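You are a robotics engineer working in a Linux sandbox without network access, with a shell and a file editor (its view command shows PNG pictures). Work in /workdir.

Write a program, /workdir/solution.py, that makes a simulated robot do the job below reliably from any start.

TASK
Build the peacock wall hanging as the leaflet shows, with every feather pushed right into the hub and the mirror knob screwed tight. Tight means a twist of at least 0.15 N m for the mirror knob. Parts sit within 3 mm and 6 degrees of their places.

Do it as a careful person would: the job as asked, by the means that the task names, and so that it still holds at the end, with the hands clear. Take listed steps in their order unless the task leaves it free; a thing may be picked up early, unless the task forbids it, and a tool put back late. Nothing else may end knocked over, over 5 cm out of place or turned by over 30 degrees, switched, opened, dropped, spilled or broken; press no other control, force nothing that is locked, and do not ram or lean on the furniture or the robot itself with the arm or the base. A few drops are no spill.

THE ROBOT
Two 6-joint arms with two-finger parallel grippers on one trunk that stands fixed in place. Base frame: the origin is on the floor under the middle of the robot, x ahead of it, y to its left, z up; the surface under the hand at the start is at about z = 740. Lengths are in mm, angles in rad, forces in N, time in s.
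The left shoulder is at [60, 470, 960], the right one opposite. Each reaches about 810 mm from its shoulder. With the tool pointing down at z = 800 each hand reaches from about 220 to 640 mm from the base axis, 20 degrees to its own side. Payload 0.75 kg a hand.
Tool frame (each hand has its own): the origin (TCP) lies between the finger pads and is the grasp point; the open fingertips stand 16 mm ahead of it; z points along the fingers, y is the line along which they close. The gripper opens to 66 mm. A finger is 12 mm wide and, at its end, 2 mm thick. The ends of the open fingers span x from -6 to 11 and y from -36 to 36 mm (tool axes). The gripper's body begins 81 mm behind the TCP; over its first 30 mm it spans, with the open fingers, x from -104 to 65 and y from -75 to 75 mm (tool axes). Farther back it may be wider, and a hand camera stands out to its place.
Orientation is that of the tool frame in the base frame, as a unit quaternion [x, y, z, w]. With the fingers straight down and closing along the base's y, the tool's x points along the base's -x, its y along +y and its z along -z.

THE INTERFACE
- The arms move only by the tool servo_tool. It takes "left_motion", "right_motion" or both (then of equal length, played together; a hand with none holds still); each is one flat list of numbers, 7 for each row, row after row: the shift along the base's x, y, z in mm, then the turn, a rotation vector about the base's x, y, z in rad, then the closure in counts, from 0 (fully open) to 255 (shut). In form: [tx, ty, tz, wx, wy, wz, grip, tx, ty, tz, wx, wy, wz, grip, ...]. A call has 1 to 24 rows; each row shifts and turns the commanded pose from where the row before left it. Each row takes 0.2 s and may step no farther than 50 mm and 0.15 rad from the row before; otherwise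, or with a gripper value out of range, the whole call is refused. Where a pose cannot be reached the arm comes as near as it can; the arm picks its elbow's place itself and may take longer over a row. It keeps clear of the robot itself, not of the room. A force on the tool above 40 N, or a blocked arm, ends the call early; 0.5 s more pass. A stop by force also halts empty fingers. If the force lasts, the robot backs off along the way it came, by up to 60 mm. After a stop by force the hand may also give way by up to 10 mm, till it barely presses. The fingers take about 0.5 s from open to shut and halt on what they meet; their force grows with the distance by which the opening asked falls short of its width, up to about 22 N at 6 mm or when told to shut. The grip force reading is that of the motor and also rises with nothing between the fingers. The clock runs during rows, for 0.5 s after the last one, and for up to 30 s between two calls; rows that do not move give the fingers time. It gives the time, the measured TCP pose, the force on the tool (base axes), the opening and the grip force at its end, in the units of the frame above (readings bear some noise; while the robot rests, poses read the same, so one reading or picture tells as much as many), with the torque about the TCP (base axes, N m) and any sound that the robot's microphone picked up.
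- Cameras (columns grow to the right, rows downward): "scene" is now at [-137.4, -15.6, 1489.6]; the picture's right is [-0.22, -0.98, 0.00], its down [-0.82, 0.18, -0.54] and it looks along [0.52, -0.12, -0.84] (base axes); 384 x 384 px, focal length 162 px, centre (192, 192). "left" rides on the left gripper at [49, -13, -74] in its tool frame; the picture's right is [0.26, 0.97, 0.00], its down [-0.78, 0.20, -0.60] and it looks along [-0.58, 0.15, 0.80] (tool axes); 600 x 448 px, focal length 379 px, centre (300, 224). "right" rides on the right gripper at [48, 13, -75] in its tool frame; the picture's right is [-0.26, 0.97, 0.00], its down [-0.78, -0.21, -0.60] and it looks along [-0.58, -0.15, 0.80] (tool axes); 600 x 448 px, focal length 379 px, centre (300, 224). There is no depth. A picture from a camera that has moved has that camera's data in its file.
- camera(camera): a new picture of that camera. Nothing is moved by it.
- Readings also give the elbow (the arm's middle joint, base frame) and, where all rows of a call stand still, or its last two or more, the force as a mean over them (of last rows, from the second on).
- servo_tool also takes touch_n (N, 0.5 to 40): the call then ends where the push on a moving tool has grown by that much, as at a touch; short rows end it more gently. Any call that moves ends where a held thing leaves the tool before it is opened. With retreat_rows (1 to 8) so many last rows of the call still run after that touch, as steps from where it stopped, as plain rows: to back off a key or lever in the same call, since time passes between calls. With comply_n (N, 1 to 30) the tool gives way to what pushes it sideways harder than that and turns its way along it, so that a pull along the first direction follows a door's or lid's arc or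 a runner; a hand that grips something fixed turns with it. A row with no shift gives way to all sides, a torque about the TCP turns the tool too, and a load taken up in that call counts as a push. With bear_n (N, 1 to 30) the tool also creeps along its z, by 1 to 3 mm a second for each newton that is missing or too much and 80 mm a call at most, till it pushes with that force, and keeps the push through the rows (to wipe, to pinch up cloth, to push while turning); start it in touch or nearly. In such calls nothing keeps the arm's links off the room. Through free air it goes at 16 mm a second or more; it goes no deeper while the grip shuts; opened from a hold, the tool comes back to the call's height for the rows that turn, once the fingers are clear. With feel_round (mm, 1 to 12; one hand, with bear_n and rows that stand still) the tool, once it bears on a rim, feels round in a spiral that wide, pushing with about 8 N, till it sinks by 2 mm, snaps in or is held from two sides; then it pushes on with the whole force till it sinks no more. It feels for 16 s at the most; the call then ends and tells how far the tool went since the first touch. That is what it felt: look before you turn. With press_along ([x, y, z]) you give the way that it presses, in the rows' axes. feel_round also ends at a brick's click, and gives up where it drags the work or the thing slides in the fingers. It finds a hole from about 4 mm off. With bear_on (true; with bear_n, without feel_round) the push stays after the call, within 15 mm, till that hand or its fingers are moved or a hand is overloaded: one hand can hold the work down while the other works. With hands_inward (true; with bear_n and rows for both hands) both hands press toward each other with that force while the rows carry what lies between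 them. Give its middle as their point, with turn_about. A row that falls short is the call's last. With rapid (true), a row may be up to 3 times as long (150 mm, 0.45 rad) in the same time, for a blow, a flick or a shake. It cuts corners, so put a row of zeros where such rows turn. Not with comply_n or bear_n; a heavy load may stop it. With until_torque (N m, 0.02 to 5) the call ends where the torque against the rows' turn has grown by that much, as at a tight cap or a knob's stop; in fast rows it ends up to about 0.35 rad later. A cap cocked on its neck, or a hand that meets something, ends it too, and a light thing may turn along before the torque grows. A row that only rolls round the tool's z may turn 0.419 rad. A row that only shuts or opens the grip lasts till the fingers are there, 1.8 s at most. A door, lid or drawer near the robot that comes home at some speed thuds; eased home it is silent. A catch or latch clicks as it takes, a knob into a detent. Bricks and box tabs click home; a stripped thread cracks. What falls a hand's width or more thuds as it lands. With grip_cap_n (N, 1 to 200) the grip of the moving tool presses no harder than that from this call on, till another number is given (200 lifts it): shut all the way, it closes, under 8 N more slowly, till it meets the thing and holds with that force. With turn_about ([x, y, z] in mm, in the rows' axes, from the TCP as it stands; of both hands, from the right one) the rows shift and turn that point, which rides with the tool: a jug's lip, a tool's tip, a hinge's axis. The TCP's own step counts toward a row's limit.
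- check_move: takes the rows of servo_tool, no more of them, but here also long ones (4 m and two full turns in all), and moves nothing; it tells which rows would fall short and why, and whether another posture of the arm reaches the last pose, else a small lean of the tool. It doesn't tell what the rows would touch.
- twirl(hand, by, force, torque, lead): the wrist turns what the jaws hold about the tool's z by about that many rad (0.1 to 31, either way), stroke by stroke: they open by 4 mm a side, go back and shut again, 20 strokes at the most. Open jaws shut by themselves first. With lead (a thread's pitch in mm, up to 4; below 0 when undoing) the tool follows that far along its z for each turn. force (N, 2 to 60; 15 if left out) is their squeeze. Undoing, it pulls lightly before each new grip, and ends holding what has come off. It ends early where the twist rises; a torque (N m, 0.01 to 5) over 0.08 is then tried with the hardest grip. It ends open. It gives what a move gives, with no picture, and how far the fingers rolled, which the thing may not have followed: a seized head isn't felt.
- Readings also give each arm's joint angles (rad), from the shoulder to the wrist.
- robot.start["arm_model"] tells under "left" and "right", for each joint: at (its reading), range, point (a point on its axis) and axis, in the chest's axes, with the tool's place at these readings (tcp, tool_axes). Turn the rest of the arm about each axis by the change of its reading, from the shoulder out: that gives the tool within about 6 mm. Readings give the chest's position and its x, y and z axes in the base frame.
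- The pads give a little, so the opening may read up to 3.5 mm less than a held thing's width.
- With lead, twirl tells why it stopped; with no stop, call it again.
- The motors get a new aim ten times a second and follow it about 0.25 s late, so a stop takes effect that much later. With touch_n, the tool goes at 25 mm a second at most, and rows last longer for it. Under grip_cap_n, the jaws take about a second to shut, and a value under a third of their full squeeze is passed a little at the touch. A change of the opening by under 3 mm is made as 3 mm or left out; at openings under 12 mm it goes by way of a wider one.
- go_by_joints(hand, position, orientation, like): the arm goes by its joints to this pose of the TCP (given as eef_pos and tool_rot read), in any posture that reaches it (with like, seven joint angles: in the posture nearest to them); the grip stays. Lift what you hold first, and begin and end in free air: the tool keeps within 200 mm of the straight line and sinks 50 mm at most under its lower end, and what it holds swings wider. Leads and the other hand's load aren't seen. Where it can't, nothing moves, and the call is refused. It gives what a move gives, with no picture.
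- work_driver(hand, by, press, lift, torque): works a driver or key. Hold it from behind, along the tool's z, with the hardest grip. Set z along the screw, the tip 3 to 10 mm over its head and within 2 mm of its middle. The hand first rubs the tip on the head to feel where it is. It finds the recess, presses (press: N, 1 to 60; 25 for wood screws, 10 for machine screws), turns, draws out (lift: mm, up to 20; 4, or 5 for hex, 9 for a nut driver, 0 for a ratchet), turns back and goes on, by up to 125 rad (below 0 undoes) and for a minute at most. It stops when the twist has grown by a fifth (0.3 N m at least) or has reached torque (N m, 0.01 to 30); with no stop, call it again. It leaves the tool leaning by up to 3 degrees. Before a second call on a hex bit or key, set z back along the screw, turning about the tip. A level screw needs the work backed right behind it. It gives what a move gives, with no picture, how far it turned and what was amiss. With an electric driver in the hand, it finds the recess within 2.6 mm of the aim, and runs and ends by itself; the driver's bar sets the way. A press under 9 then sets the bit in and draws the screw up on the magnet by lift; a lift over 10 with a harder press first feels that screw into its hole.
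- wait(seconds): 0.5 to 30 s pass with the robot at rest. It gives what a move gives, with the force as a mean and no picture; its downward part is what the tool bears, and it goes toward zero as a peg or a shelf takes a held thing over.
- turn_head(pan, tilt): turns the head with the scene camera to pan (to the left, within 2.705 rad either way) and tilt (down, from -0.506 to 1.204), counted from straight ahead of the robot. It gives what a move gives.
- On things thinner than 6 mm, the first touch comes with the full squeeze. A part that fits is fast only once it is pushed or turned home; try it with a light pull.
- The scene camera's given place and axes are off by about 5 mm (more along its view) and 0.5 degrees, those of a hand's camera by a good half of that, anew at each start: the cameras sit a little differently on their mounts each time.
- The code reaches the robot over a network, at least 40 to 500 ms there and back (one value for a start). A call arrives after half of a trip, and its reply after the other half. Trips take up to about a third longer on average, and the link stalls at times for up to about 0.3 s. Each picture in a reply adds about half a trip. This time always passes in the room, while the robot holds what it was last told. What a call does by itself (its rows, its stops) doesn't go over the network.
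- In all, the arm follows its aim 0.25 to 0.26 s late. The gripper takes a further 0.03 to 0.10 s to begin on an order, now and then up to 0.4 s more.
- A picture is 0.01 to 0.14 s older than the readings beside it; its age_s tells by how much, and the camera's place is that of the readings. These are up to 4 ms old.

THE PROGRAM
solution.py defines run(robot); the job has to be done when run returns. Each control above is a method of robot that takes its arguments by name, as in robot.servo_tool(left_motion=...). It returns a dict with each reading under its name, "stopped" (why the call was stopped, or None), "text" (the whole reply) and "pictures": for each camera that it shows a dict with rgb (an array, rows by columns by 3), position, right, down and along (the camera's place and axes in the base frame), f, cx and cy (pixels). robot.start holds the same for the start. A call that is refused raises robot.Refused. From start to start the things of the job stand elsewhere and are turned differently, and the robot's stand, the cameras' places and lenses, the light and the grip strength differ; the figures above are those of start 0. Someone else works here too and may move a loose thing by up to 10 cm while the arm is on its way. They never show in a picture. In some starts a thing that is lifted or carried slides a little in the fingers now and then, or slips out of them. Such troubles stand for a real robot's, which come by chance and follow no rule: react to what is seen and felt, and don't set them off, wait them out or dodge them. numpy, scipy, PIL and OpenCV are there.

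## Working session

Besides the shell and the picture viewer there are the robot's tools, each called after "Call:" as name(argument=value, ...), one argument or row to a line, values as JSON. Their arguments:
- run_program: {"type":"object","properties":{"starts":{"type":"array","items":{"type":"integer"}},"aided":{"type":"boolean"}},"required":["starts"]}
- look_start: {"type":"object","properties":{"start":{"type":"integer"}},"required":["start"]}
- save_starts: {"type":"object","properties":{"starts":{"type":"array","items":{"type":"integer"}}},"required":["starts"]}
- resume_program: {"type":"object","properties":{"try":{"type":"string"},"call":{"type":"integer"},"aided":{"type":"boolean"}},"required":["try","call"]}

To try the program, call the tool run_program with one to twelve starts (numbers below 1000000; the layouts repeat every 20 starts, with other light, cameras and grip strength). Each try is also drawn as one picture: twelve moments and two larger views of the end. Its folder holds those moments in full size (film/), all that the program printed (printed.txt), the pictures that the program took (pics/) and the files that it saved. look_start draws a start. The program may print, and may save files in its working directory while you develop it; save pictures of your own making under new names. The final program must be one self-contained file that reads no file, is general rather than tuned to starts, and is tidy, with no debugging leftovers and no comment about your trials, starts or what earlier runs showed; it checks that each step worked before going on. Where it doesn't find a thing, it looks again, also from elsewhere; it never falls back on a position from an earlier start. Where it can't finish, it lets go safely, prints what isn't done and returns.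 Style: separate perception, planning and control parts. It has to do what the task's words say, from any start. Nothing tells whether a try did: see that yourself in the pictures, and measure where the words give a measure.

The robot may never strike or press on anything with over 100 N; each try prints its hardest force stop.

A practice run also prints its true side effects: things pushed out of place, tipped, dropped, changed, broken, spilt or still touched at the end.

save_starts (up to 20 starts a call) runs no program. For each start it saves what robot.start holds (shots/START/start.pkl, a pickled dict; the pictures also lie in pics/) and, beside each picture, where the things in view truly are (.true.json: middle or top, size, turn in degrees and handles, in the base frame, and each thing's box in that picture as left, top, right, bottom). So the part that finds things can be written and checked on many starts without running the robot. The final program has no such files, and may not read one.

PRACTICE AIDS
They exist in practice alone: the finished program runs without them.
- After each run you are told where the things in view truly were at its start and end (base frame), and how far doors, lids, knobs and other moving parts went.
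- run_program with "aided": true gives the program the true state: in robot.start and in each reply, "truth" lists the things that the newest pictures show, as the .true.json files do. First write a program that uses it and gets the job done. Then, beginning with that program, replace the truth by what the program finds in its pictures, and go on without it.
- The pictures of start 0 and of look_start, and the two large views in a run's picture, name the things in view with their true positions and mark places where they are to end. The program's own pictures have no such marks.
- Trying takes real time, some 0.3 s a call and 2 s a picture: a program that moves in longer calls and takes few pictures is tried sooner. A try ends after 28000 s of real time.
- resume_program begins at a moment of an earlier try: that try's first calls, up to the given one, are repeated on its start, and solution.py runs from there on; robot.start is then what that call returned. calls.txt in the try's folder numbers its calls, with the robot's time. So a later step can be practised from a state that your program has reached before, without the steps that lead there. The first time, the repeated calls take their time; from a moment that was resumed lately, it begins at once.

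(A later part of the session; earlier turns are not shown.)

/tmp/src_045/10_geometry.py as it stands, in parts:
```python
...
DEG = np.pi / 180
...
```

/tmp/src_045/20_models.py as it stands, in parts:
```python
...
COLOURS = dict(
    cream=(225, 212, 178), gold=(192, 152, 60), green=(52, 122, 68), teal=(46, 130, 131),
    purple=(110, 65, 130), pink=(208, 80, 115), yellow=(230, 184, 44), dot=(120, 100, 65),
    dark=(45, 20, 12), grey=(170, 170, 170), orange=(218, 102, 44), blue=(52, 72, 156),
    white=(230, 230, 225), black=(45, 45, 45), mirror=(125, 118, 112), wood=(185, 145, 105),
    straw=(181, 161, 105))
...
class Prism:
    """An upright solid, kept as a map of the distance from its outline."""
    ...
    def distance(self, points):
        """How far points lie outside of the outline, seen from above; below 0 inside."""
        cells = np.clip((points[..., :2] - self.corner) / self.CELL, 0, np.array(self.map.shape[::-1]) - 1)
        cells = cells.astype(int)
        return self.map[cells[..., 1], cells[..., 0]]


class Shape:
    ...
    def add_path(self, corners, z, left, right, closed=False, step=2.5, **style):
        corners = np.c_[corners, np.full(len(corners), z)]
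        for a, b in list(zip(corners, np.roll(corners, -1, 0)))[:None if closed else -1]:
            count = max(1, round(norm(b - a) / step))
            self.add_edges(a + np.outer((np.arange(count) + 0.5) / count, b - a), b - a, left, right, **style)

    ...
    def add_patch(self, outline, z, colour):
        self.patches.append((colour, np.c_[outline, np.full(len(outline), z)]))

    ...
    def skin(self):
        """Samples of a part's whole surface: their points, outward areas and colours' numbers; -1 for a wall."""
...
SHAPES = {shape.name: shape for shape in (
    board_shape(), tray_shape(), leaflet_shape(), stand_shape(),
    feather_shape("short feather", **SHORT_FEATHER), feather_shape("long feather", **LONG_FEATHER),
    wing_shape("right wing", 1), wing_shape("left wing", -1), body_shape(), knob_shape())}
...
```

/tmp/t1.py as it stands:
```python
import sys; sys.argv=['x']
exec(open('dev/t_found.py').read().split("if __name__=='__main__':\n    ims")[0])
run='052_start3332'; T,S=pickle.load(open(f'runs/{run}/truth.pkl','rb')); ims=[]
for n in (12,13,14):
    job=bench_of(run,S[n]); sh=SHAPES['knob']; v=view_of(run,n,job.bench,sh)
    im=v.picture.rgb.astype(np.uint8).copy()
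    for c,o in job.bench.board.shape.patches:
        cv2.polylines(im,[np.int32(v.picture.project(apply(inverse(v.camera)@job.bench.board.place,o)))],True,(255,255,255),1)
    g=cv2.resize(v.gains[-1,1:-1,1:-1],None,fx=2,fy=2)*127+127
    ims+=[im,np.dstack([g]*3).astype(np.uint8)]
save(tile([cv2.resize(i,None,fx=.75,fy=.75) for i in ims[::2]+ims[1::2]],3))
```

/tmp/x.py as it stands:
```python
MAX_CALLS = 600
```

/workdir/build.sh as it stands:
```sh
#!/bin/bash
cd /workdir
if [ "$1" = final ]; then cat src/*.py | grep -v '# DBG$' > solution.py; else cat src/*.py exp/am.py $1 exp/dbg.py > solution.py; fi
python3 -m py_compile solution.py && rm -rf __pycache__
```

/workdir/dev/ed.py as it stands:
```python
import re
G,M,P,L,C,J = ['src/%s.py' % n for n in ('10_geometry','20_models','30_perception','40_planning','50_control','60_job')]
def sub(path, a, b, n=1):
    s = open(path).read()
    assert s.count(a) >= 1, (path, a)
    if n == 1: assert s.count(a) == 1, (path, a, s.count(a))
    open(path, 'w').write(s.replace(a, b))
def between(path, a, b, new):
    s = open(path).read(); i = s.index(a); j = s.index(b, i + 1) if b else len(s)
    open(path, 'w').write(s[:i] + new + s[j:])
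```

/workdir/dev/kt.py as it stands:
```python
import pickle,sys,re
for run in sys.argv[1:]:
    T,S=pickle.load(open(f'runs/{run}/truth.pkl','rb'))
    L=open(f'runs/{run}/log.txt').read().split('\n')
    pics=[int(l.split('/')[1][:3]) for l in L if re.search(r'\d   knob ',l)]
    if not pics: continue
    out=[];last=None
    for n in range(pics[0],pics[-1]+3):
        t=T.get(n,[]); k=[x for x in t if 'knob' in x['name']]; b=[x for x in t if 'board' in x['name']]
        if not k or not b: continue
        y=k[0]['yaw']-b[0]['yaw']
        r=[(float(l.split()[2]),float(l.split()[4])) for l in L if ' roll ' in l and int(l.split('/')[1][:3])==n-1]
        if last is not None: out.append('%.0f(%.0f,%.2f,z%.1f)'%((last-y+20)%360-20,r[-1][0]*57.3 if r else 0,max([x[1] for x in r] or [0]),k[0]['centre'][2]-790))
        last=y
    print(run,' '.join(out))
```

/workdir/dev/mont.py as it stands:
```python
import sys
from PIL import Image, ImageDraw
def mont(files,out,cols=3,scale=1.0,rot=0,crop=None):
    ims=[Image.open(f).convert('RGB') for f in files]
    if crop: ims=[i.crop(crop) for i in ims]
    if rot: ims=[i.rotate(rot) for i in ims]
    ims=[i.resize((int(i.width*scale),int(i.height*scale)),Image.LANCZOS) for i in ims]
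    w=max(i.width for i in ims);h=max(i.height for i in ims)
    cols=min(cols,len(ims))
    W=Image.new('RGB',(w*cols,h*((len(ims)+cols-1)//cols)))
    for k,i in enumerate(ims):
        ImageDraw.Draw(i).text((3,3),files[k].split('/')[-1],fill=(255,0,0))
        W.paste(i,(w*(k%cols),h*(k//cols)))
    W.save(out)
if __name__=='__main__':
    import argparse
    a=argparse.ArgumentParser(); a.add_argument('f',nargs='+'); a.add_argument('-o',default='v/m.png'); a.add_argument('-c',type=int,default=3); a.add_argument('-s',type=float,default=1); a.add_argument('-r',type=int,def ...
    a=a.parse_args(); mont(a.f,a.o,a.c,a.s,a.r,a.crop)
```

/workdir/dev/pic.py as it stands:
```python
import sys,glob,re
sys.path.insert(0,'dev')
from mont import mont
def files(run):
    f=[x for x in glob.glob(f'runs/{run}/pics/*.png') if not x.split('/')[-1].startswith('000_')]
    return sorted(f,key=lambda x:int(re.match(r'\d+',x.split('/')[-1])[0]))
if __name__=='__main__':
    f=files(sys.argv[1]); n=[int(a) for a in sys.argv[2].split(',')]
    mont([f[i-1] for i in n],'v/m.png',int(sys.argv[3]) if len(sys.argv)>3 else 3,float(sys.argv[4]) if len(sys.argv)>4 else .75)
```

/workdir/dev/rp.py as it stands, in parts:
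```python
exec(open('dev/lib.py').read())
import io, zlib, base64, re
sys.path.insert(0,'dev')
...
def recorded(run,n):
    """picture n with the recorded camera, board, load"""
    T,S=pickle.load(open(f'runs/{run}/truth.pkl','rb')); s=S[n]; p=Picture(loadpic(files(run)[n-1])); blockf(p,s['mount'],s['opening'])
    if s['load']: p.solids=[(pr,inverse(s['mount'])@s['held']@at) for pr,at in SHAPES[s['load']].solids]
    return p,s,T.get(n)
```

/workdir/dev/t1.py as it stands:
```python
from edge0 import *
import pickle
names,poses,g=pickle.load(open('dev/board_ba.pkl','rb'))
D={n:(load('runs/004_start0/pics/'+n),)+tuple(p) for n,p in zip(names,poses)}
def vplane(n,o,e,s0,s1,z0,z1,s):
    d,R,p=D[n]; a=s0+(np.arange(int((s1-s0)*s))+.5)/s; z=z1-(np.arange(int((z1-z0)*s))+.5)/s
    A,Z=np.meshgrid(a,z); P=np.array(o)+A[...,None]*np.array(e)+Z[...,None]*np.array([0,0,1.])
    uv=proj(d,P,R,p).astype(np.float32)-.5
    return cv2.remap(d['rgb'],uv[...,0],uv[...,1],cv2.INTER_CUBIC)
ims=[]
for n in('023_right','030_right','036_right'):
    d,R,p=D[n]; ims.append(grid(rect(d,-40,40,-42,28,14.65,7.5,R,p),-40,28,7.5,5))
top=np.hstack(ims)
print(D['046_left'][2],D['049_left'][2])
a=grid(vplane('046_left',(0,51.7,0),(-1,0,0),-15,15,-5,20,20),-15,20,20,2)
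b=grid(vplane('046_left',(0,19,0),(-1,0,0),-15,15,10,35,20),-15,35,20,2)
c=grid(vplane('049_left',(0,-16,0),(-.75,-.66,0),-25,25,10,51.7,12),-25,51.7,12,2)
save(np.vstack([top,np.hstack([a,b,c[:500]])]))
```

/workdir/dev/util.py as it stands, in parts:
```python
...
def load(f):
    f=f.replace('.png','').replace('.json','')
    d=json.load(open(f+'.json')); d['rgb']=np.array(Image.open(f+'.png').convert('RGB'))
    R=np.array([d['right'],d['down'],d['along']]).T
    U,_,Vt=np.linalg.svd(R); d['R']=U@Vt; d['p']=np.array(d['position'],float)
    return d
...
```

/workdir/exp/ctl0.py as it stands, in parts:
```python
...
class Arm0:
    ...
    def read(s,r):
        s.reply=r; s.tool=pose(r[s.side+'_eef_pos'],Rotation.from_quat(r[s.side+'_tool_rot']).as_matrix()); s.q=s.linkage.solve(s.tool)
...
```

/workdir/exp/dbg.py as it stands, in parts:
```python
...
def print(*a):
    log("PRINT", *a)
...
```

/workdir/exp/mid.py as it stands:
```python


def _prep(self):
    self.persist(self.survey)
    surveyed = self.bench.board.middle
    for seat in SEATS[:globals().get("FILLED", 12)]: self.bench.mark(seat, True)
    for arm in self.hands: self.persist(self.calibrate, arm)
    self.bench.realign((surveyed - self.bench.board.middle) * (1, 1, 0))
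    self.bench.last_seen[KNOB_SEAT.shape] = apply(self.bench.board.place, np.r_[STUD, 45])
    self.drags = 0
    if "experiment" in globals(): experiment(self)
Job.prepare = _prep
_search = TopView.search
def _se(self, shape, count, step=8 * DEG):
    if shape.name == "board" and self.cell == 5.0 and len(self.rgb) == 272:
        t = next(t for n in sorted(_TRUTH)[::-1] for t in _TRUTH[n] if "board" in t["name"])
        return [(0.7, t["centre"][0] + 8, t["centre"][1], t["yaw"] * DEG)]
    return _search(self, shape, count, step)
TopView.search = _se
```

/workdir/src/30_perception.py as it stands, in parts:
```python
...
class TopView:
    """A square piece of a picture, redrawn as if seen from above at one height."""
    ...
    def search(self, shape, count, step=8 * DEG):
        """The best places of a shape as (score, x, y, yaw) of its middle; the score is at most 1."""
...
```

View /workdir/v/m.png

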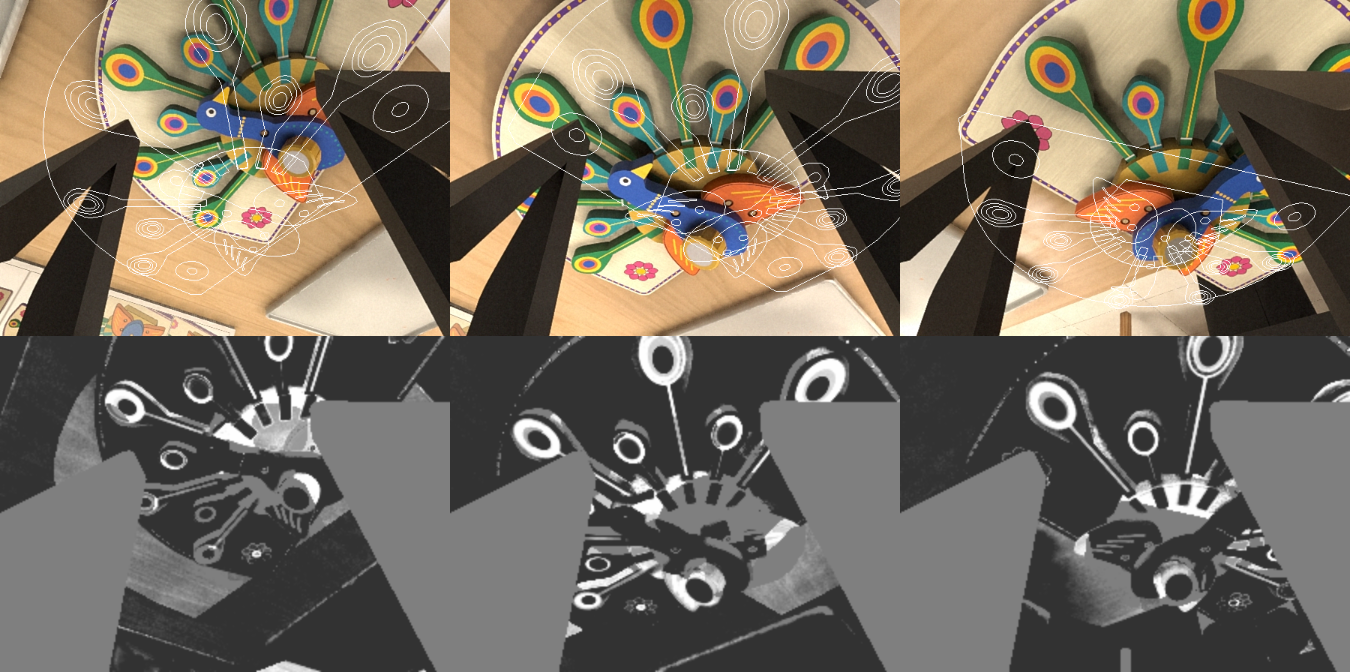

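```bash
cd /workdir; python3 - <<'EOF'
import sys,pickle; sys.path.insert(0,'dev')
from pic import files
f=files('052_start3332'); T,S=pickle.load(open('runs/052_start3332/truth.pkl','rb')); print(len(f),max(S),max(T),[x.split('/')[-1] for x in f[:16]], [S[n]['side'] for n in sorted(S)[:14]], sorted(S)[:14])
EOF
grep -c camera runs/052_start3332/calls.txt
```

```text
239 238 238 ['799_right.png', '801_left.png', '804_right.png', '807_scene.png', '809_left.png', '811_left.png', '813_left.png', '816_right.png', '818_right.png', '820_right.png', '822_right.png', '824_right.png', '826_right.png', '828_right.png', '831_right.png', '833_right.png'] ['left', 'right', 'left', 'left', 'left', 'right', 'right', 'right', 'right', 'right', 'right', 'right', 'right', 'right'] [1, 2, 4, 5, 6, 7, 8, 9, 10, 11, 12, 13, 14, 15]
478
```

```bash
cd /workdir; sed -i 's|T,S=pickle.load(open(f.runs/{run}/truth.pkl.,.rb.)); s=S\[n\]; p=Picture(loadpic(files(run)\[n-1\]))|T,S=pickle.load(open(f"runs/{run}/truth.pkl","rb")); s=S[n]; p=Picture(loadpic(files(run)[n-1+int(os.environ.get("OFF",0))]))|' dev/rp.py; sed -i 's/^import io, zlib/import os, io, zlib/' dev/rp.py; OFF=1 python3 dev/t_found.py 052_start3332:14,18,22,26 redo; cp v/m.png v/m2.png; OFF=1 python3 /tmp/t1.py
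```

```text
3332 14 knob area 115 tilt 28 (156) [ 2.  1. -0.] 
3332 18 knob area 0 tilt 147 (153) [-23.  72. -14.] 
3332 22 knob area 103 tilt 24 (149) [2. 2. 1.] 
3332 26 knob area 78 tilt 89 (90) [ 7. 22.  0.] 
```

View /workdir/v/m.png

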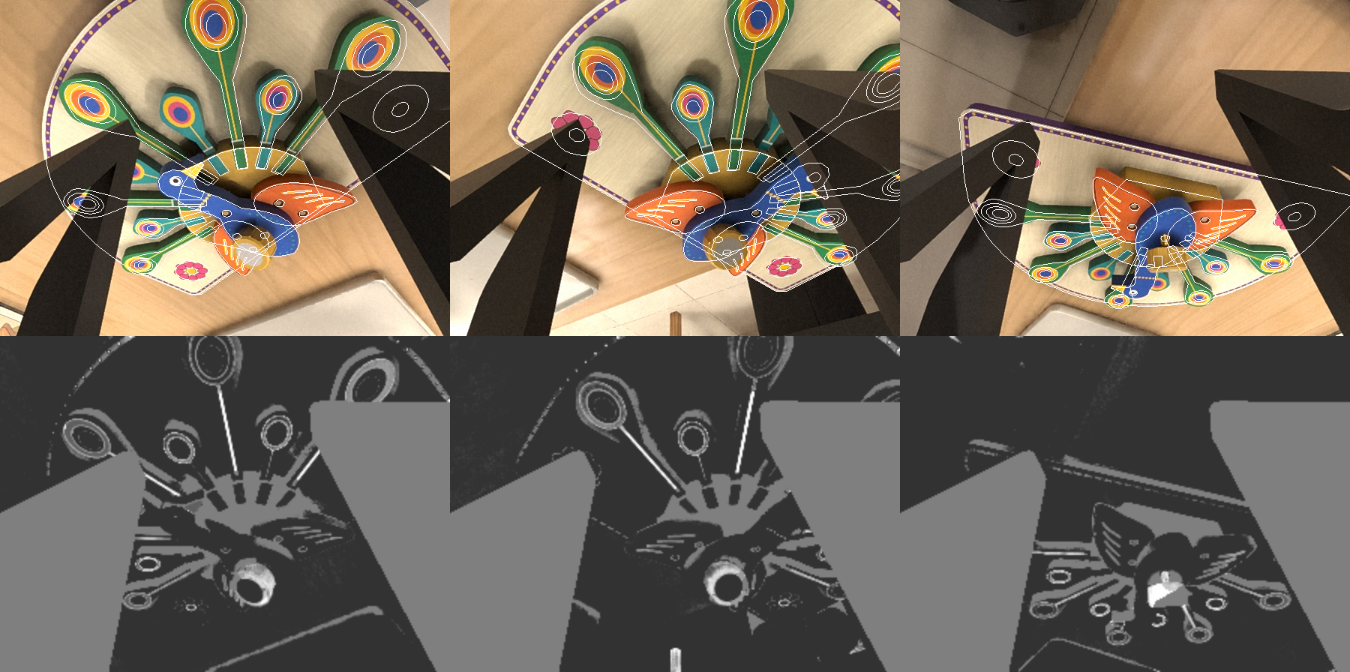

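```bash
cd /workdir; grep -n "^def feather_shape" -A30 src/20_models.py; grep -n "patches" src/*.py | cut -c1-170; grep -n "^COLOURS" -A8 src/20_models.py
```

```text
203:def feather_shape(name, half, colour, quill, eye):
204-    """Its origin lies under the stem's tip, and x runs to the head."""
205-    shape, z, half = Shape(name, colour), PART_THICKNESS, np.array(half, float)
206-    shape.add_slab(np.r_[half * [1, -1], half[::-1]])
207-    shape.add_path([(FEATHER_MARK, -3), (FEATHER_MARK, 3)], z, colour, "white", step=2, width=1.2)
208-    shape.add_path([(23, 0), (quill, 0)], z, colour, "yellow", width=1.0)
209-    for inner, x, a, b in eye:
210-        shape.add_oval((x, 0), a, b, z, inner, colour, count=20)
211-        colour = inner
212-    return shape
213-
214-
215-def wing_shape(name, side):
216-    """Its frame is that of the board when it sits in its place."""
217-    shape, z, mirror = Shape(name, "orange"), PART_THICKNESS, np.array([side, 1])
218-    shape.add_slab((WING_OUTLINE * mirror)[::side], "straw")
219-    for stroke in WING_STROKES:
220-        shape.add_path(stroke * mirror, z, "orange", "yellow", width=1.3)
221-        shape.add_patch(np.r_[np.add(stroke, 0.4), np.add(stroke, -0.4)[::-1]] * mirror, z, "yellow")
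222-    for peg in WING_PEGS:
223-        shape.add_hole(peg * mirror, 3.2)
224-    return shape
225-
226-
227-def body_shape():
228-    """Its frame is that of the board when it sits in its place."""
229-    shape, z = Shape("body", "blue"), PART_THICKNESS
230-    shape.add_slab(BODY_OUTLINE)
231-    for pin in (STUD, DOWEL):
232-        shape.add_hole(pin, 3.1)
233-    shape.add_oval((2.1, 62.1), 3.5, 3.5, z, "white", "blue", count=10)
src/20_models.py:104:    """What a thing looks like: samples of its edges, coloured patches and solids."""
src/20_models.py:111:        self.patches = []
src/20_models.py:145:        self.patches.append((colour, np.c_[outline, np.full(len(outline), z)]))
src/20_models.py:182:        for colour, outline in self.patches:
src/20_models.py:198:        result.patches = self.patches + [(colour, apply(at, outline)) for colour, outline in other.patches]
src/30_perception.py:159:    for colour, outline in shape.patches:
src/30_perception.py:231:            colour, outline = ground.patches[0]
src/30_perception.py:235:        patches = [(colour, apply(place, outline)) for other, place in known for colour, outline in other.patches]
src/30_perception.py:237:        for _, outline in patches:
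src/30_perception.py:239:        for (colour, outline), below in product(patches, (0, 5, 10)):
5:COLOURS = dict(
6-    cream=(225, 212, 178), gold=(192, 152, 60), green=(52, 122, 68), teal=(46, 130, 131),
7-    purple=(110, 65, 130), pink=(208, 80, 115), yellow=(230, 184, 44), dot=(120, 100, 65),
8-    dark=(45, 20, 12), grey=(170, 170, 170), orange=(218, 102, 44), blue=(52, 72, 156),
9-    white=(230, 230, 225), black=(45, 45, 45), mirror=(125, 118, 112), wood=(185, 145, 105),
10-    straw=(181, 161, 105))
11-
12-TABLE_Z = 740.0
13-STAND_FRONT = 178.0
```

```bash
cd /workdir; sed -n 150,172p src/30_perception.py; sed -n 172,190p src/20_models.py; cat dev/t_det2.py | head -30
```

```text
@cache
def template(shape, cell):
    """The shape from above, round its middle, and how much each cell counts."""
    radius = int((np.linalg.norm(shape.outline - shape.middle[:2], axis=1).max() + 8) / cell)
    size = 2 * radius + 1
    rgb = np.full((4 * size, 4 * size, 3), COLOURS[shape.ground], np.uint8)
    inside = np.zeros(rgb.shape[:2], np.uint8)
    for colour, outline in shape.patches:
        corners = np.round(((outline - shape.middle)[:, :2] * 4 / cell + 2 * size - 0.5) * 16).astype(np.int32)
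        cv2.fillPoly(rgb, [corners], COLOURS[colour], shift=4)
        cv2.fillPoly(inside, [corners], 1, shift=4)
    weight = np.float32(cv2.distanceTransform(1 - inside, cv2.DIST_L2, 5) < 4 * 7 / cell)
    rgb, weight = (cv2.resize(image, (size, size), interpolation=cv2.INTER_AREA)
                   for image in (cv2.GaussianBlur(rgb, (0, 0), 5 / cell), weight))
    return np.dstack([weight, *(weight * tint(rgb)), weight * (tint(rgb) ** 2).sum(0)])


class TopView:
    """A square piece of a picture, redrawn as if seen from above at one height."""

    def __init__(self, picture, camera, centre, half_size, cell):
        return np.r_[self.rim, self.rim + UP * self.middle[2]]

    @cached_property
    def skin(self):
        """Samples of a part's whole surface: their points, outward areas and colours' numbers; -1 for a wall."""
        prism, names, step = self.solids[0][0], list(COLOURS), 3.5
        ticks = (np.arange(-20, 21) * step + middle for middle in self.middle[:2])
        face = np.array([(x, y, prism.top) for x, y in product(*ticks)])
        face = face[prism.distance(face) < -0.3]
        paints, backs = (np.full(len(face), names.index(colour)) for colour in (self.colour, self.back))
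        for colour, outline in self.patches:
            paints[Prism(outline[:, :2], 0, 0).distance(face) < 0] = names.index(colour)
        for hole in self.holes:
            backs[np.linalg.norm(face[:, :2] - hole, axis=1) < 3.2] = names.index("dark")
        samples = [(point, UP * step ** 2, colour) for point, colour in zip(face, paints)]
        samples += [(point * (1, 1, 0), -UP * step ** 2, colour) for point, colour in zip(face, backs)]
        for (a, b), share in product(zip(self.rim, np.roll(self.rim, -1, 0)), (1 / 6, 1 / 2, 5 / 6)):
            samples.append((a + (b - a + UP * prism.top) * share, np.cross(b - a, UP) * prism.top / 3, -1))
        return [np.array(column) for column in zip(*samples)]
exec(open('dev/lib.py').read())
ims=[]
K=[k for k in pickle.load(open('dev/keep.pkl','rb')) if k[1]=='right']; print([k[0] for k in K])
for s,h,cam,Mt in [K[1],K[3],K[7]]:
    S=start_of(s); pic=Picture(S['pictures'][h]); blockf(pic,Mt,66); tv=TopView(pic,cam,(400,-250,753),200,2.0); items=[]
    for n,c in(('short feather',4),('right wing',1),('left wing',1),('body',1),('knob',1)):
        sh=SHAPES[n]
        for sc,x,y,yaw in tv.search(sh,np.arange(0,360,8)*DEG if n!='knob' else[0.],c):
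            T=flat(x,y,745,yaw)@pose(-sh.middle*[1,1,0]); f=Fit(pic,sh,lambda x:inverse(cam)@stepped(T,np.r_[x[:3],0,0,x[3]]),np.diag([3,3,3,.07])**2,reaches=(6,4,2.5)); items.append((sh,f.frame)); print(s,n,round(sc,2),f.matched,f.expected)
    m=np.stack([tv.map('pink')+tv.map('orange'),tv.map('teal'),tv.map('blue')],-1)*255+tv.map('yellow')[...,None]*[255,255,0]
    ims+=[draw(pic,items),cv2.resize(m.astype(np.float32),(448,448)).clip(0,255).astype(np.uint8)]
save(tile(ims,2))
```

```bash
cd /workdir; cat > /tmp/e3.py <<'EOF'
exec(open('dev/ed.py').read())
sub(M, '''    shape.add_path([(23, 0), (quill, 0)], z, colour, "yellow", width=1.0)
''', '''    shape.add_path([(23, 0), (quill, 0)], z, colour, "yellow", width=1.0)
    shape.add_patch([(23, -0.3), (quill, -0.3), (quill, 0.3), (23, 0.3)], z, "yellow")
''')
sub(M, '''Prism(outline[:, :2], 0, 0).distance(face) < 0]''', '''Prism(outline[:, :2], 0, 0).distance(face) < -0.6]''')
EOF
cat > /tmp/t2.py <<'EOF'
exec(open('dev/rp.py').read())
out=[]
for run,ns in (('053_start2219',(12,13,14,15,29,63)),('053_start3330',(10,11,12,13,14,15)),('053_start3332',(10,11,12,13,14,15))):
    for n in ns:
        try: p,s,t=recorded(run,n)
        except KeyError: continue
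        for x in t or []:
            if 'feather' in x['name'] and 'tray' not in x['name']:
                sh=SHAPES[x['name']]; v=TopView(p,s['camera'],(*x['centre'][:2],755),30,2.0)
                r=v.search(sh,1,8*DEG)
                if r: out.append(r[0][0])
print(len(out),np.percentile(out,[5,25,50,75,95]).round(3))
EOF
python3 /tmp/t2.py;  python3 /tmp/e3.py; python3 /tmp/t2.py; OFF=1 python3 dev/t_found.py 052_start3332:14,18,22,26 redo; python3 -c "
exec(open('dev/lib.py').read())
from collections import Counter
for n in ('short feather','long feather','right wing','body','knob'): print(n,Counter(list(COLOURS)[c] for c in SHAPES[n].skin[2] if c>=0))"
```

```text
152 [0.   0.   0.   0.55 0.71]
152 [0.   0.   0.   0.56 0.73]
3332 14 knob area 123 tilt 23 (156) [2. 1. 0.] 
3332 18 knob area 0 tilt 147 (153) [-23.  72. -14.] 
3332 22 knob area 113 tilt 30 (149) [2. 2. 2.] 
3332 26 knob area 66 tilt 30 (90) [16. 25. -9.] 
short feather Counter({'wood': 66, 'teal': 40, 'yellow': 14, 'pink': 8, 'blue': 4})
long feather Counter({'wood': 131, 'green': 98, 'yellow': 16, 'orange': 10, 'blue': 7})
right wing Counter({'wood': 151, 'orange': 150, 'dark': 12, 'yellow': 3})
body Counter({'wood': 232, 'blue': 229, 'dark': 12, 'white': 3, 'yellow': 2})
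knob Counter({'gold': 68, 'mirror': 21, 'dark': 1})
```

```bash
cd /workdir; echo "MAX_CALLS=520" > /tmp/x.py; ./build.sh "exp/mid.py /tmp/x.py"
```

```text
(no output)
```

Call:
resume_program(
  try="045_start3332",
  call=733,
  aided=true,
)

```text
start 3332: the program ran to its end; ended at 2192 s after 459 calls; force stops 0; side effects: none; picture: runs/054_start3332/film.png
truly, at the start (base frame, mm): peacock board middle [510.0, -46.0, 766.0], turned -169.0 degrees; long feather middle [364.0, 259.0, 750.0], turned -86.0 degrees; short feather middle [410.0, -251.0, 750.0], turned 164.0 degrees; long feather middle [422.0, 263.0, 750.0], turned -86.0 degrees; short feather middle [395.0, -316.0, 750.0], turned 158.0 degrees; long feather middle [480.0, 267.0, 750.0], turned -86.0 degrees; short feather middle [405.0, -385.0, 750.0], turned -5.0 degrees; long feather middle [537.0, 271.0, 750.0], turned -86.0 degrees; short feather middle [401.0, -440.0, 750.0], turned -5.0 degrees; long feather middle [736.0, 340.0, 745.0], turned -136.0 degrees; peacock wing middle [477.0, -317.0, 750.0], turned -4.0 degrees; peacock wing middle [602.0, -361.0, 750.0], turned -171.0 degrees; peacock body middle [578.0, -439.0, 750.0], turned -95.0 degrees; long feather tray middle [480.0, 267.0, 746.0], turned -86.0 degrees; peacock piece tray middle [508.0, -366.0, 746.0], turned -95.0 degrees
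truly, at the end (base frame, mm): peacock board middle [393.0, -72.0, 766.0], turned -164.0 degrees; long feather middle [304.0, -67.0, 755.0], turned -154.0 degrees; short feather middle [377.0, -93.0, 755.0], turned -92.0 degrees; long feather middle [465.0, -20.0, 755.0], turned 6.0 degrees; long feather middle [451.0, -76.0, 755.0], turned -34.0 degrees; short feather middle [337.0, -76.0, 755.0], turned -131.0 degrees; long feather middle [347.0, -108.0, 755.0], turned -113.0 degrees; long feather middle [405.0, -111.0, 755.0], turned -73.0 degrees; peacock wing middle [406.0, -4.0, 770.0], turned -164.0 degrees; peacock wing middle [346.0, -22.0, 770.0], turned -164.0 degrees; peacock body middle [384.0, -43.0, 780.0], turned -164.0 degrees; mirror knob middle [377.0, -18.0, 792.0], turned 156.0 degrees; peacock piece tray middle [508.0, -365.0, 746.0], turned -95.0 degrees; long feather tray middle [480.0, 267.0, 746.0], turned -86.0 degrees
  57/019 the fingers did not get round the short feather
 459/090 The peacock is built, and its knob is tight.
{'refit short feather': 3, 'refit long feather': 5, 'approach': 1} moves 11 [459, 90] real 1966 cpu 56
```

```bash
cd /workdir; grep "MOVE\|RETRY\|PRINT\|EXAM\|review.*error [2-9]" runs/054_start3332/log.txt | cut -c1-170; python3 dev/ver.py 054_start3332; python3 dev/kt.py 054_start3332
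```

```text
  23/010   review 1 short feather [2.3 -0.1 -0.0 | -0.0 -0.0 1.4] error 2.9
  23/010 RETRY refit short feather
  25/011   review 2 short feather [4.8 -0.5 -0.0 | -0.0 0.0 -0.8] error 5.4
  25/011 RETRY refit short feather
  32/014   EXAMINED knob area 126 tilt 26 [385.0 -31.3 790.6 | 16.8 19.6 -28.0] 12.0 785.0
  32/014 MOVE right knob [385.0 -31.3 790.6 | 16.8 19.6 -28.0] w27 lean(17 6) cost 0.1 [555.9 -150.0 740.0 | 0.0 0.0 0.0] TUMBLED
  51/017   EXAMINED knob area 388 tilt 1 [553.5 -150.4 740.6 | -0.7 -0.1 -86.3] 0.0 740.0
  51/017 MOVE right short feather [380.3 -72.7 750.5 | -0.0 -0.0 -94.4] w24 lean(-10 -0) cost 1.0 seat 1 
  57/019 PRINT Setback: the fingers did not get round the short feather
  60/020   review 1 short feather [2.3 -0.4 -0.0 | 0.0 -0.0 1.8] error 2.9
  60/020 RETRY refit short feather
  60/020 MOVE right short feather [405.9 -68.6 749.7 | 0.0 0.0 -56.8] w24 lean(-10 -0) cost 0.7 seat 2 
  76/025 MOVE right short feather [380.3 -71.6 749.8 | -0.0 -0.0 -94.2] w24 lean(-10 -0) cost 0.7 seat 1 
  96/032   review 5 long feather [1.8 -0.2 -0.0 | 0.0 -0.0 0.7] error 2.3
  96/032 RETRY refit long feather
  96/032   review 6 long feather [2.5 0.2 -0.0 | -0.0 0.0 0.2] error 3.0
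  96/032 RETRY refit long feather
  96/032   review 8 long feather [1.7 0.4 -0.0 | 0.0 0.0 -2.8] error 3.1
  96/032 RETRY refit long feather
 100/034   review 7 long feather [3.8 0.5 -0.0 | 0.0 0.0 -1.7] error 4.5
 100/034 RETRY refit long feather
 100/034 MOVE right long feather [369.9 -65.1 750.5 | -0.0 -0.0 -114.7] w30 lean(0 -0) cost 0.0 seat 5 
 116/039 MOVE right long feather [393.5 -68.5 750.2 | 0.0 0.0 -75.0] w30 lean(0 -0) cost 0.0 seat 6 
 132/044 MOVE right long feather [415.9 -52.9 750.6 | 0.0 0.0 -37.2] w30 lean(0 -0) cost 0.0 seat 7 
 148/049 MOVE right long feather [419.7 -29.3 749.7 | 0.0 0.0 2.2] w30 lean(20 -0) cost 1.8 seat 8 
 166/055   review 4 long feather [0.1 -0.5 -0.0 | -0.0 -0.0 2.8] error 2.1
 166/055 RETRY refit long feather
 168/056 MOVE right long feather [354.0 -44.9 750.6 | -0.0 -0.0 -152.1] w30 lean(0 -0) cost 0.0 seat 4 
 196/067 MOVE right knob [553.5 -150.4 740.0 | 0.0 0.0 -86.3] w27 lean(0 -0) cost 0.0 seat 12 
 198/068 RETRY approach
 198/068 MOVE right knob [554.4 -152.4 740.7 | -0.0 -0.0 -164.6] w27 lean(0 0) cost 0.0 seat 12 
 219/075   review 12 knob [0.5 -0.3 5.6 | 0.0 -0.3 0.0] error 5.6
 221/076   review 12 knob [-0.2 -0.0 5.9 | -0.3 0.5 0.0] error 5.9
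 225/078   review 12 knob [-0.3 -0.1 5.8 | -0.2 0.6 0.0] error 5.8
 459/090 PRINT The peacock is built, and its knob is tight.
054_start3332 tilt 0 seen 13 missing [] max 1.9 mm 3 deg
054_start3332 315(309,0.12,z7.0) 312(309,0.14,z6.0) 313(309,0.14,z5.0) 308(309,0.12,z4.0) 295(309,0.14,z3.0) 310(309,0.14,z2.0) 311(309,0.14,z2.0) 21(34,0.37,z2.0) 1(17,0.43,z2.0) 0(0,0.00,z2.0)
```

```bash
cd /workdir; nproc; for k in 0 1 2 3; do python3 dev/t_plan2.py "range($((200+k*10)),$((210+k*10)))" > /tmp/p$k.txt 2>&1 & done; wait; cat /tmp/p[0-3].txt | grep -c . ; cat /tmp/p[0-3].txt | grep "STUCK\|LOOP\|Error\|board \[" | cut -c1-250; cat /tmp/p[0-3].txt | grep -o " N[lr]" | wc -l
```

```text
2
40
2
```

```bash
cd /workdir; ./build.sh
```

```text
(no output)
```

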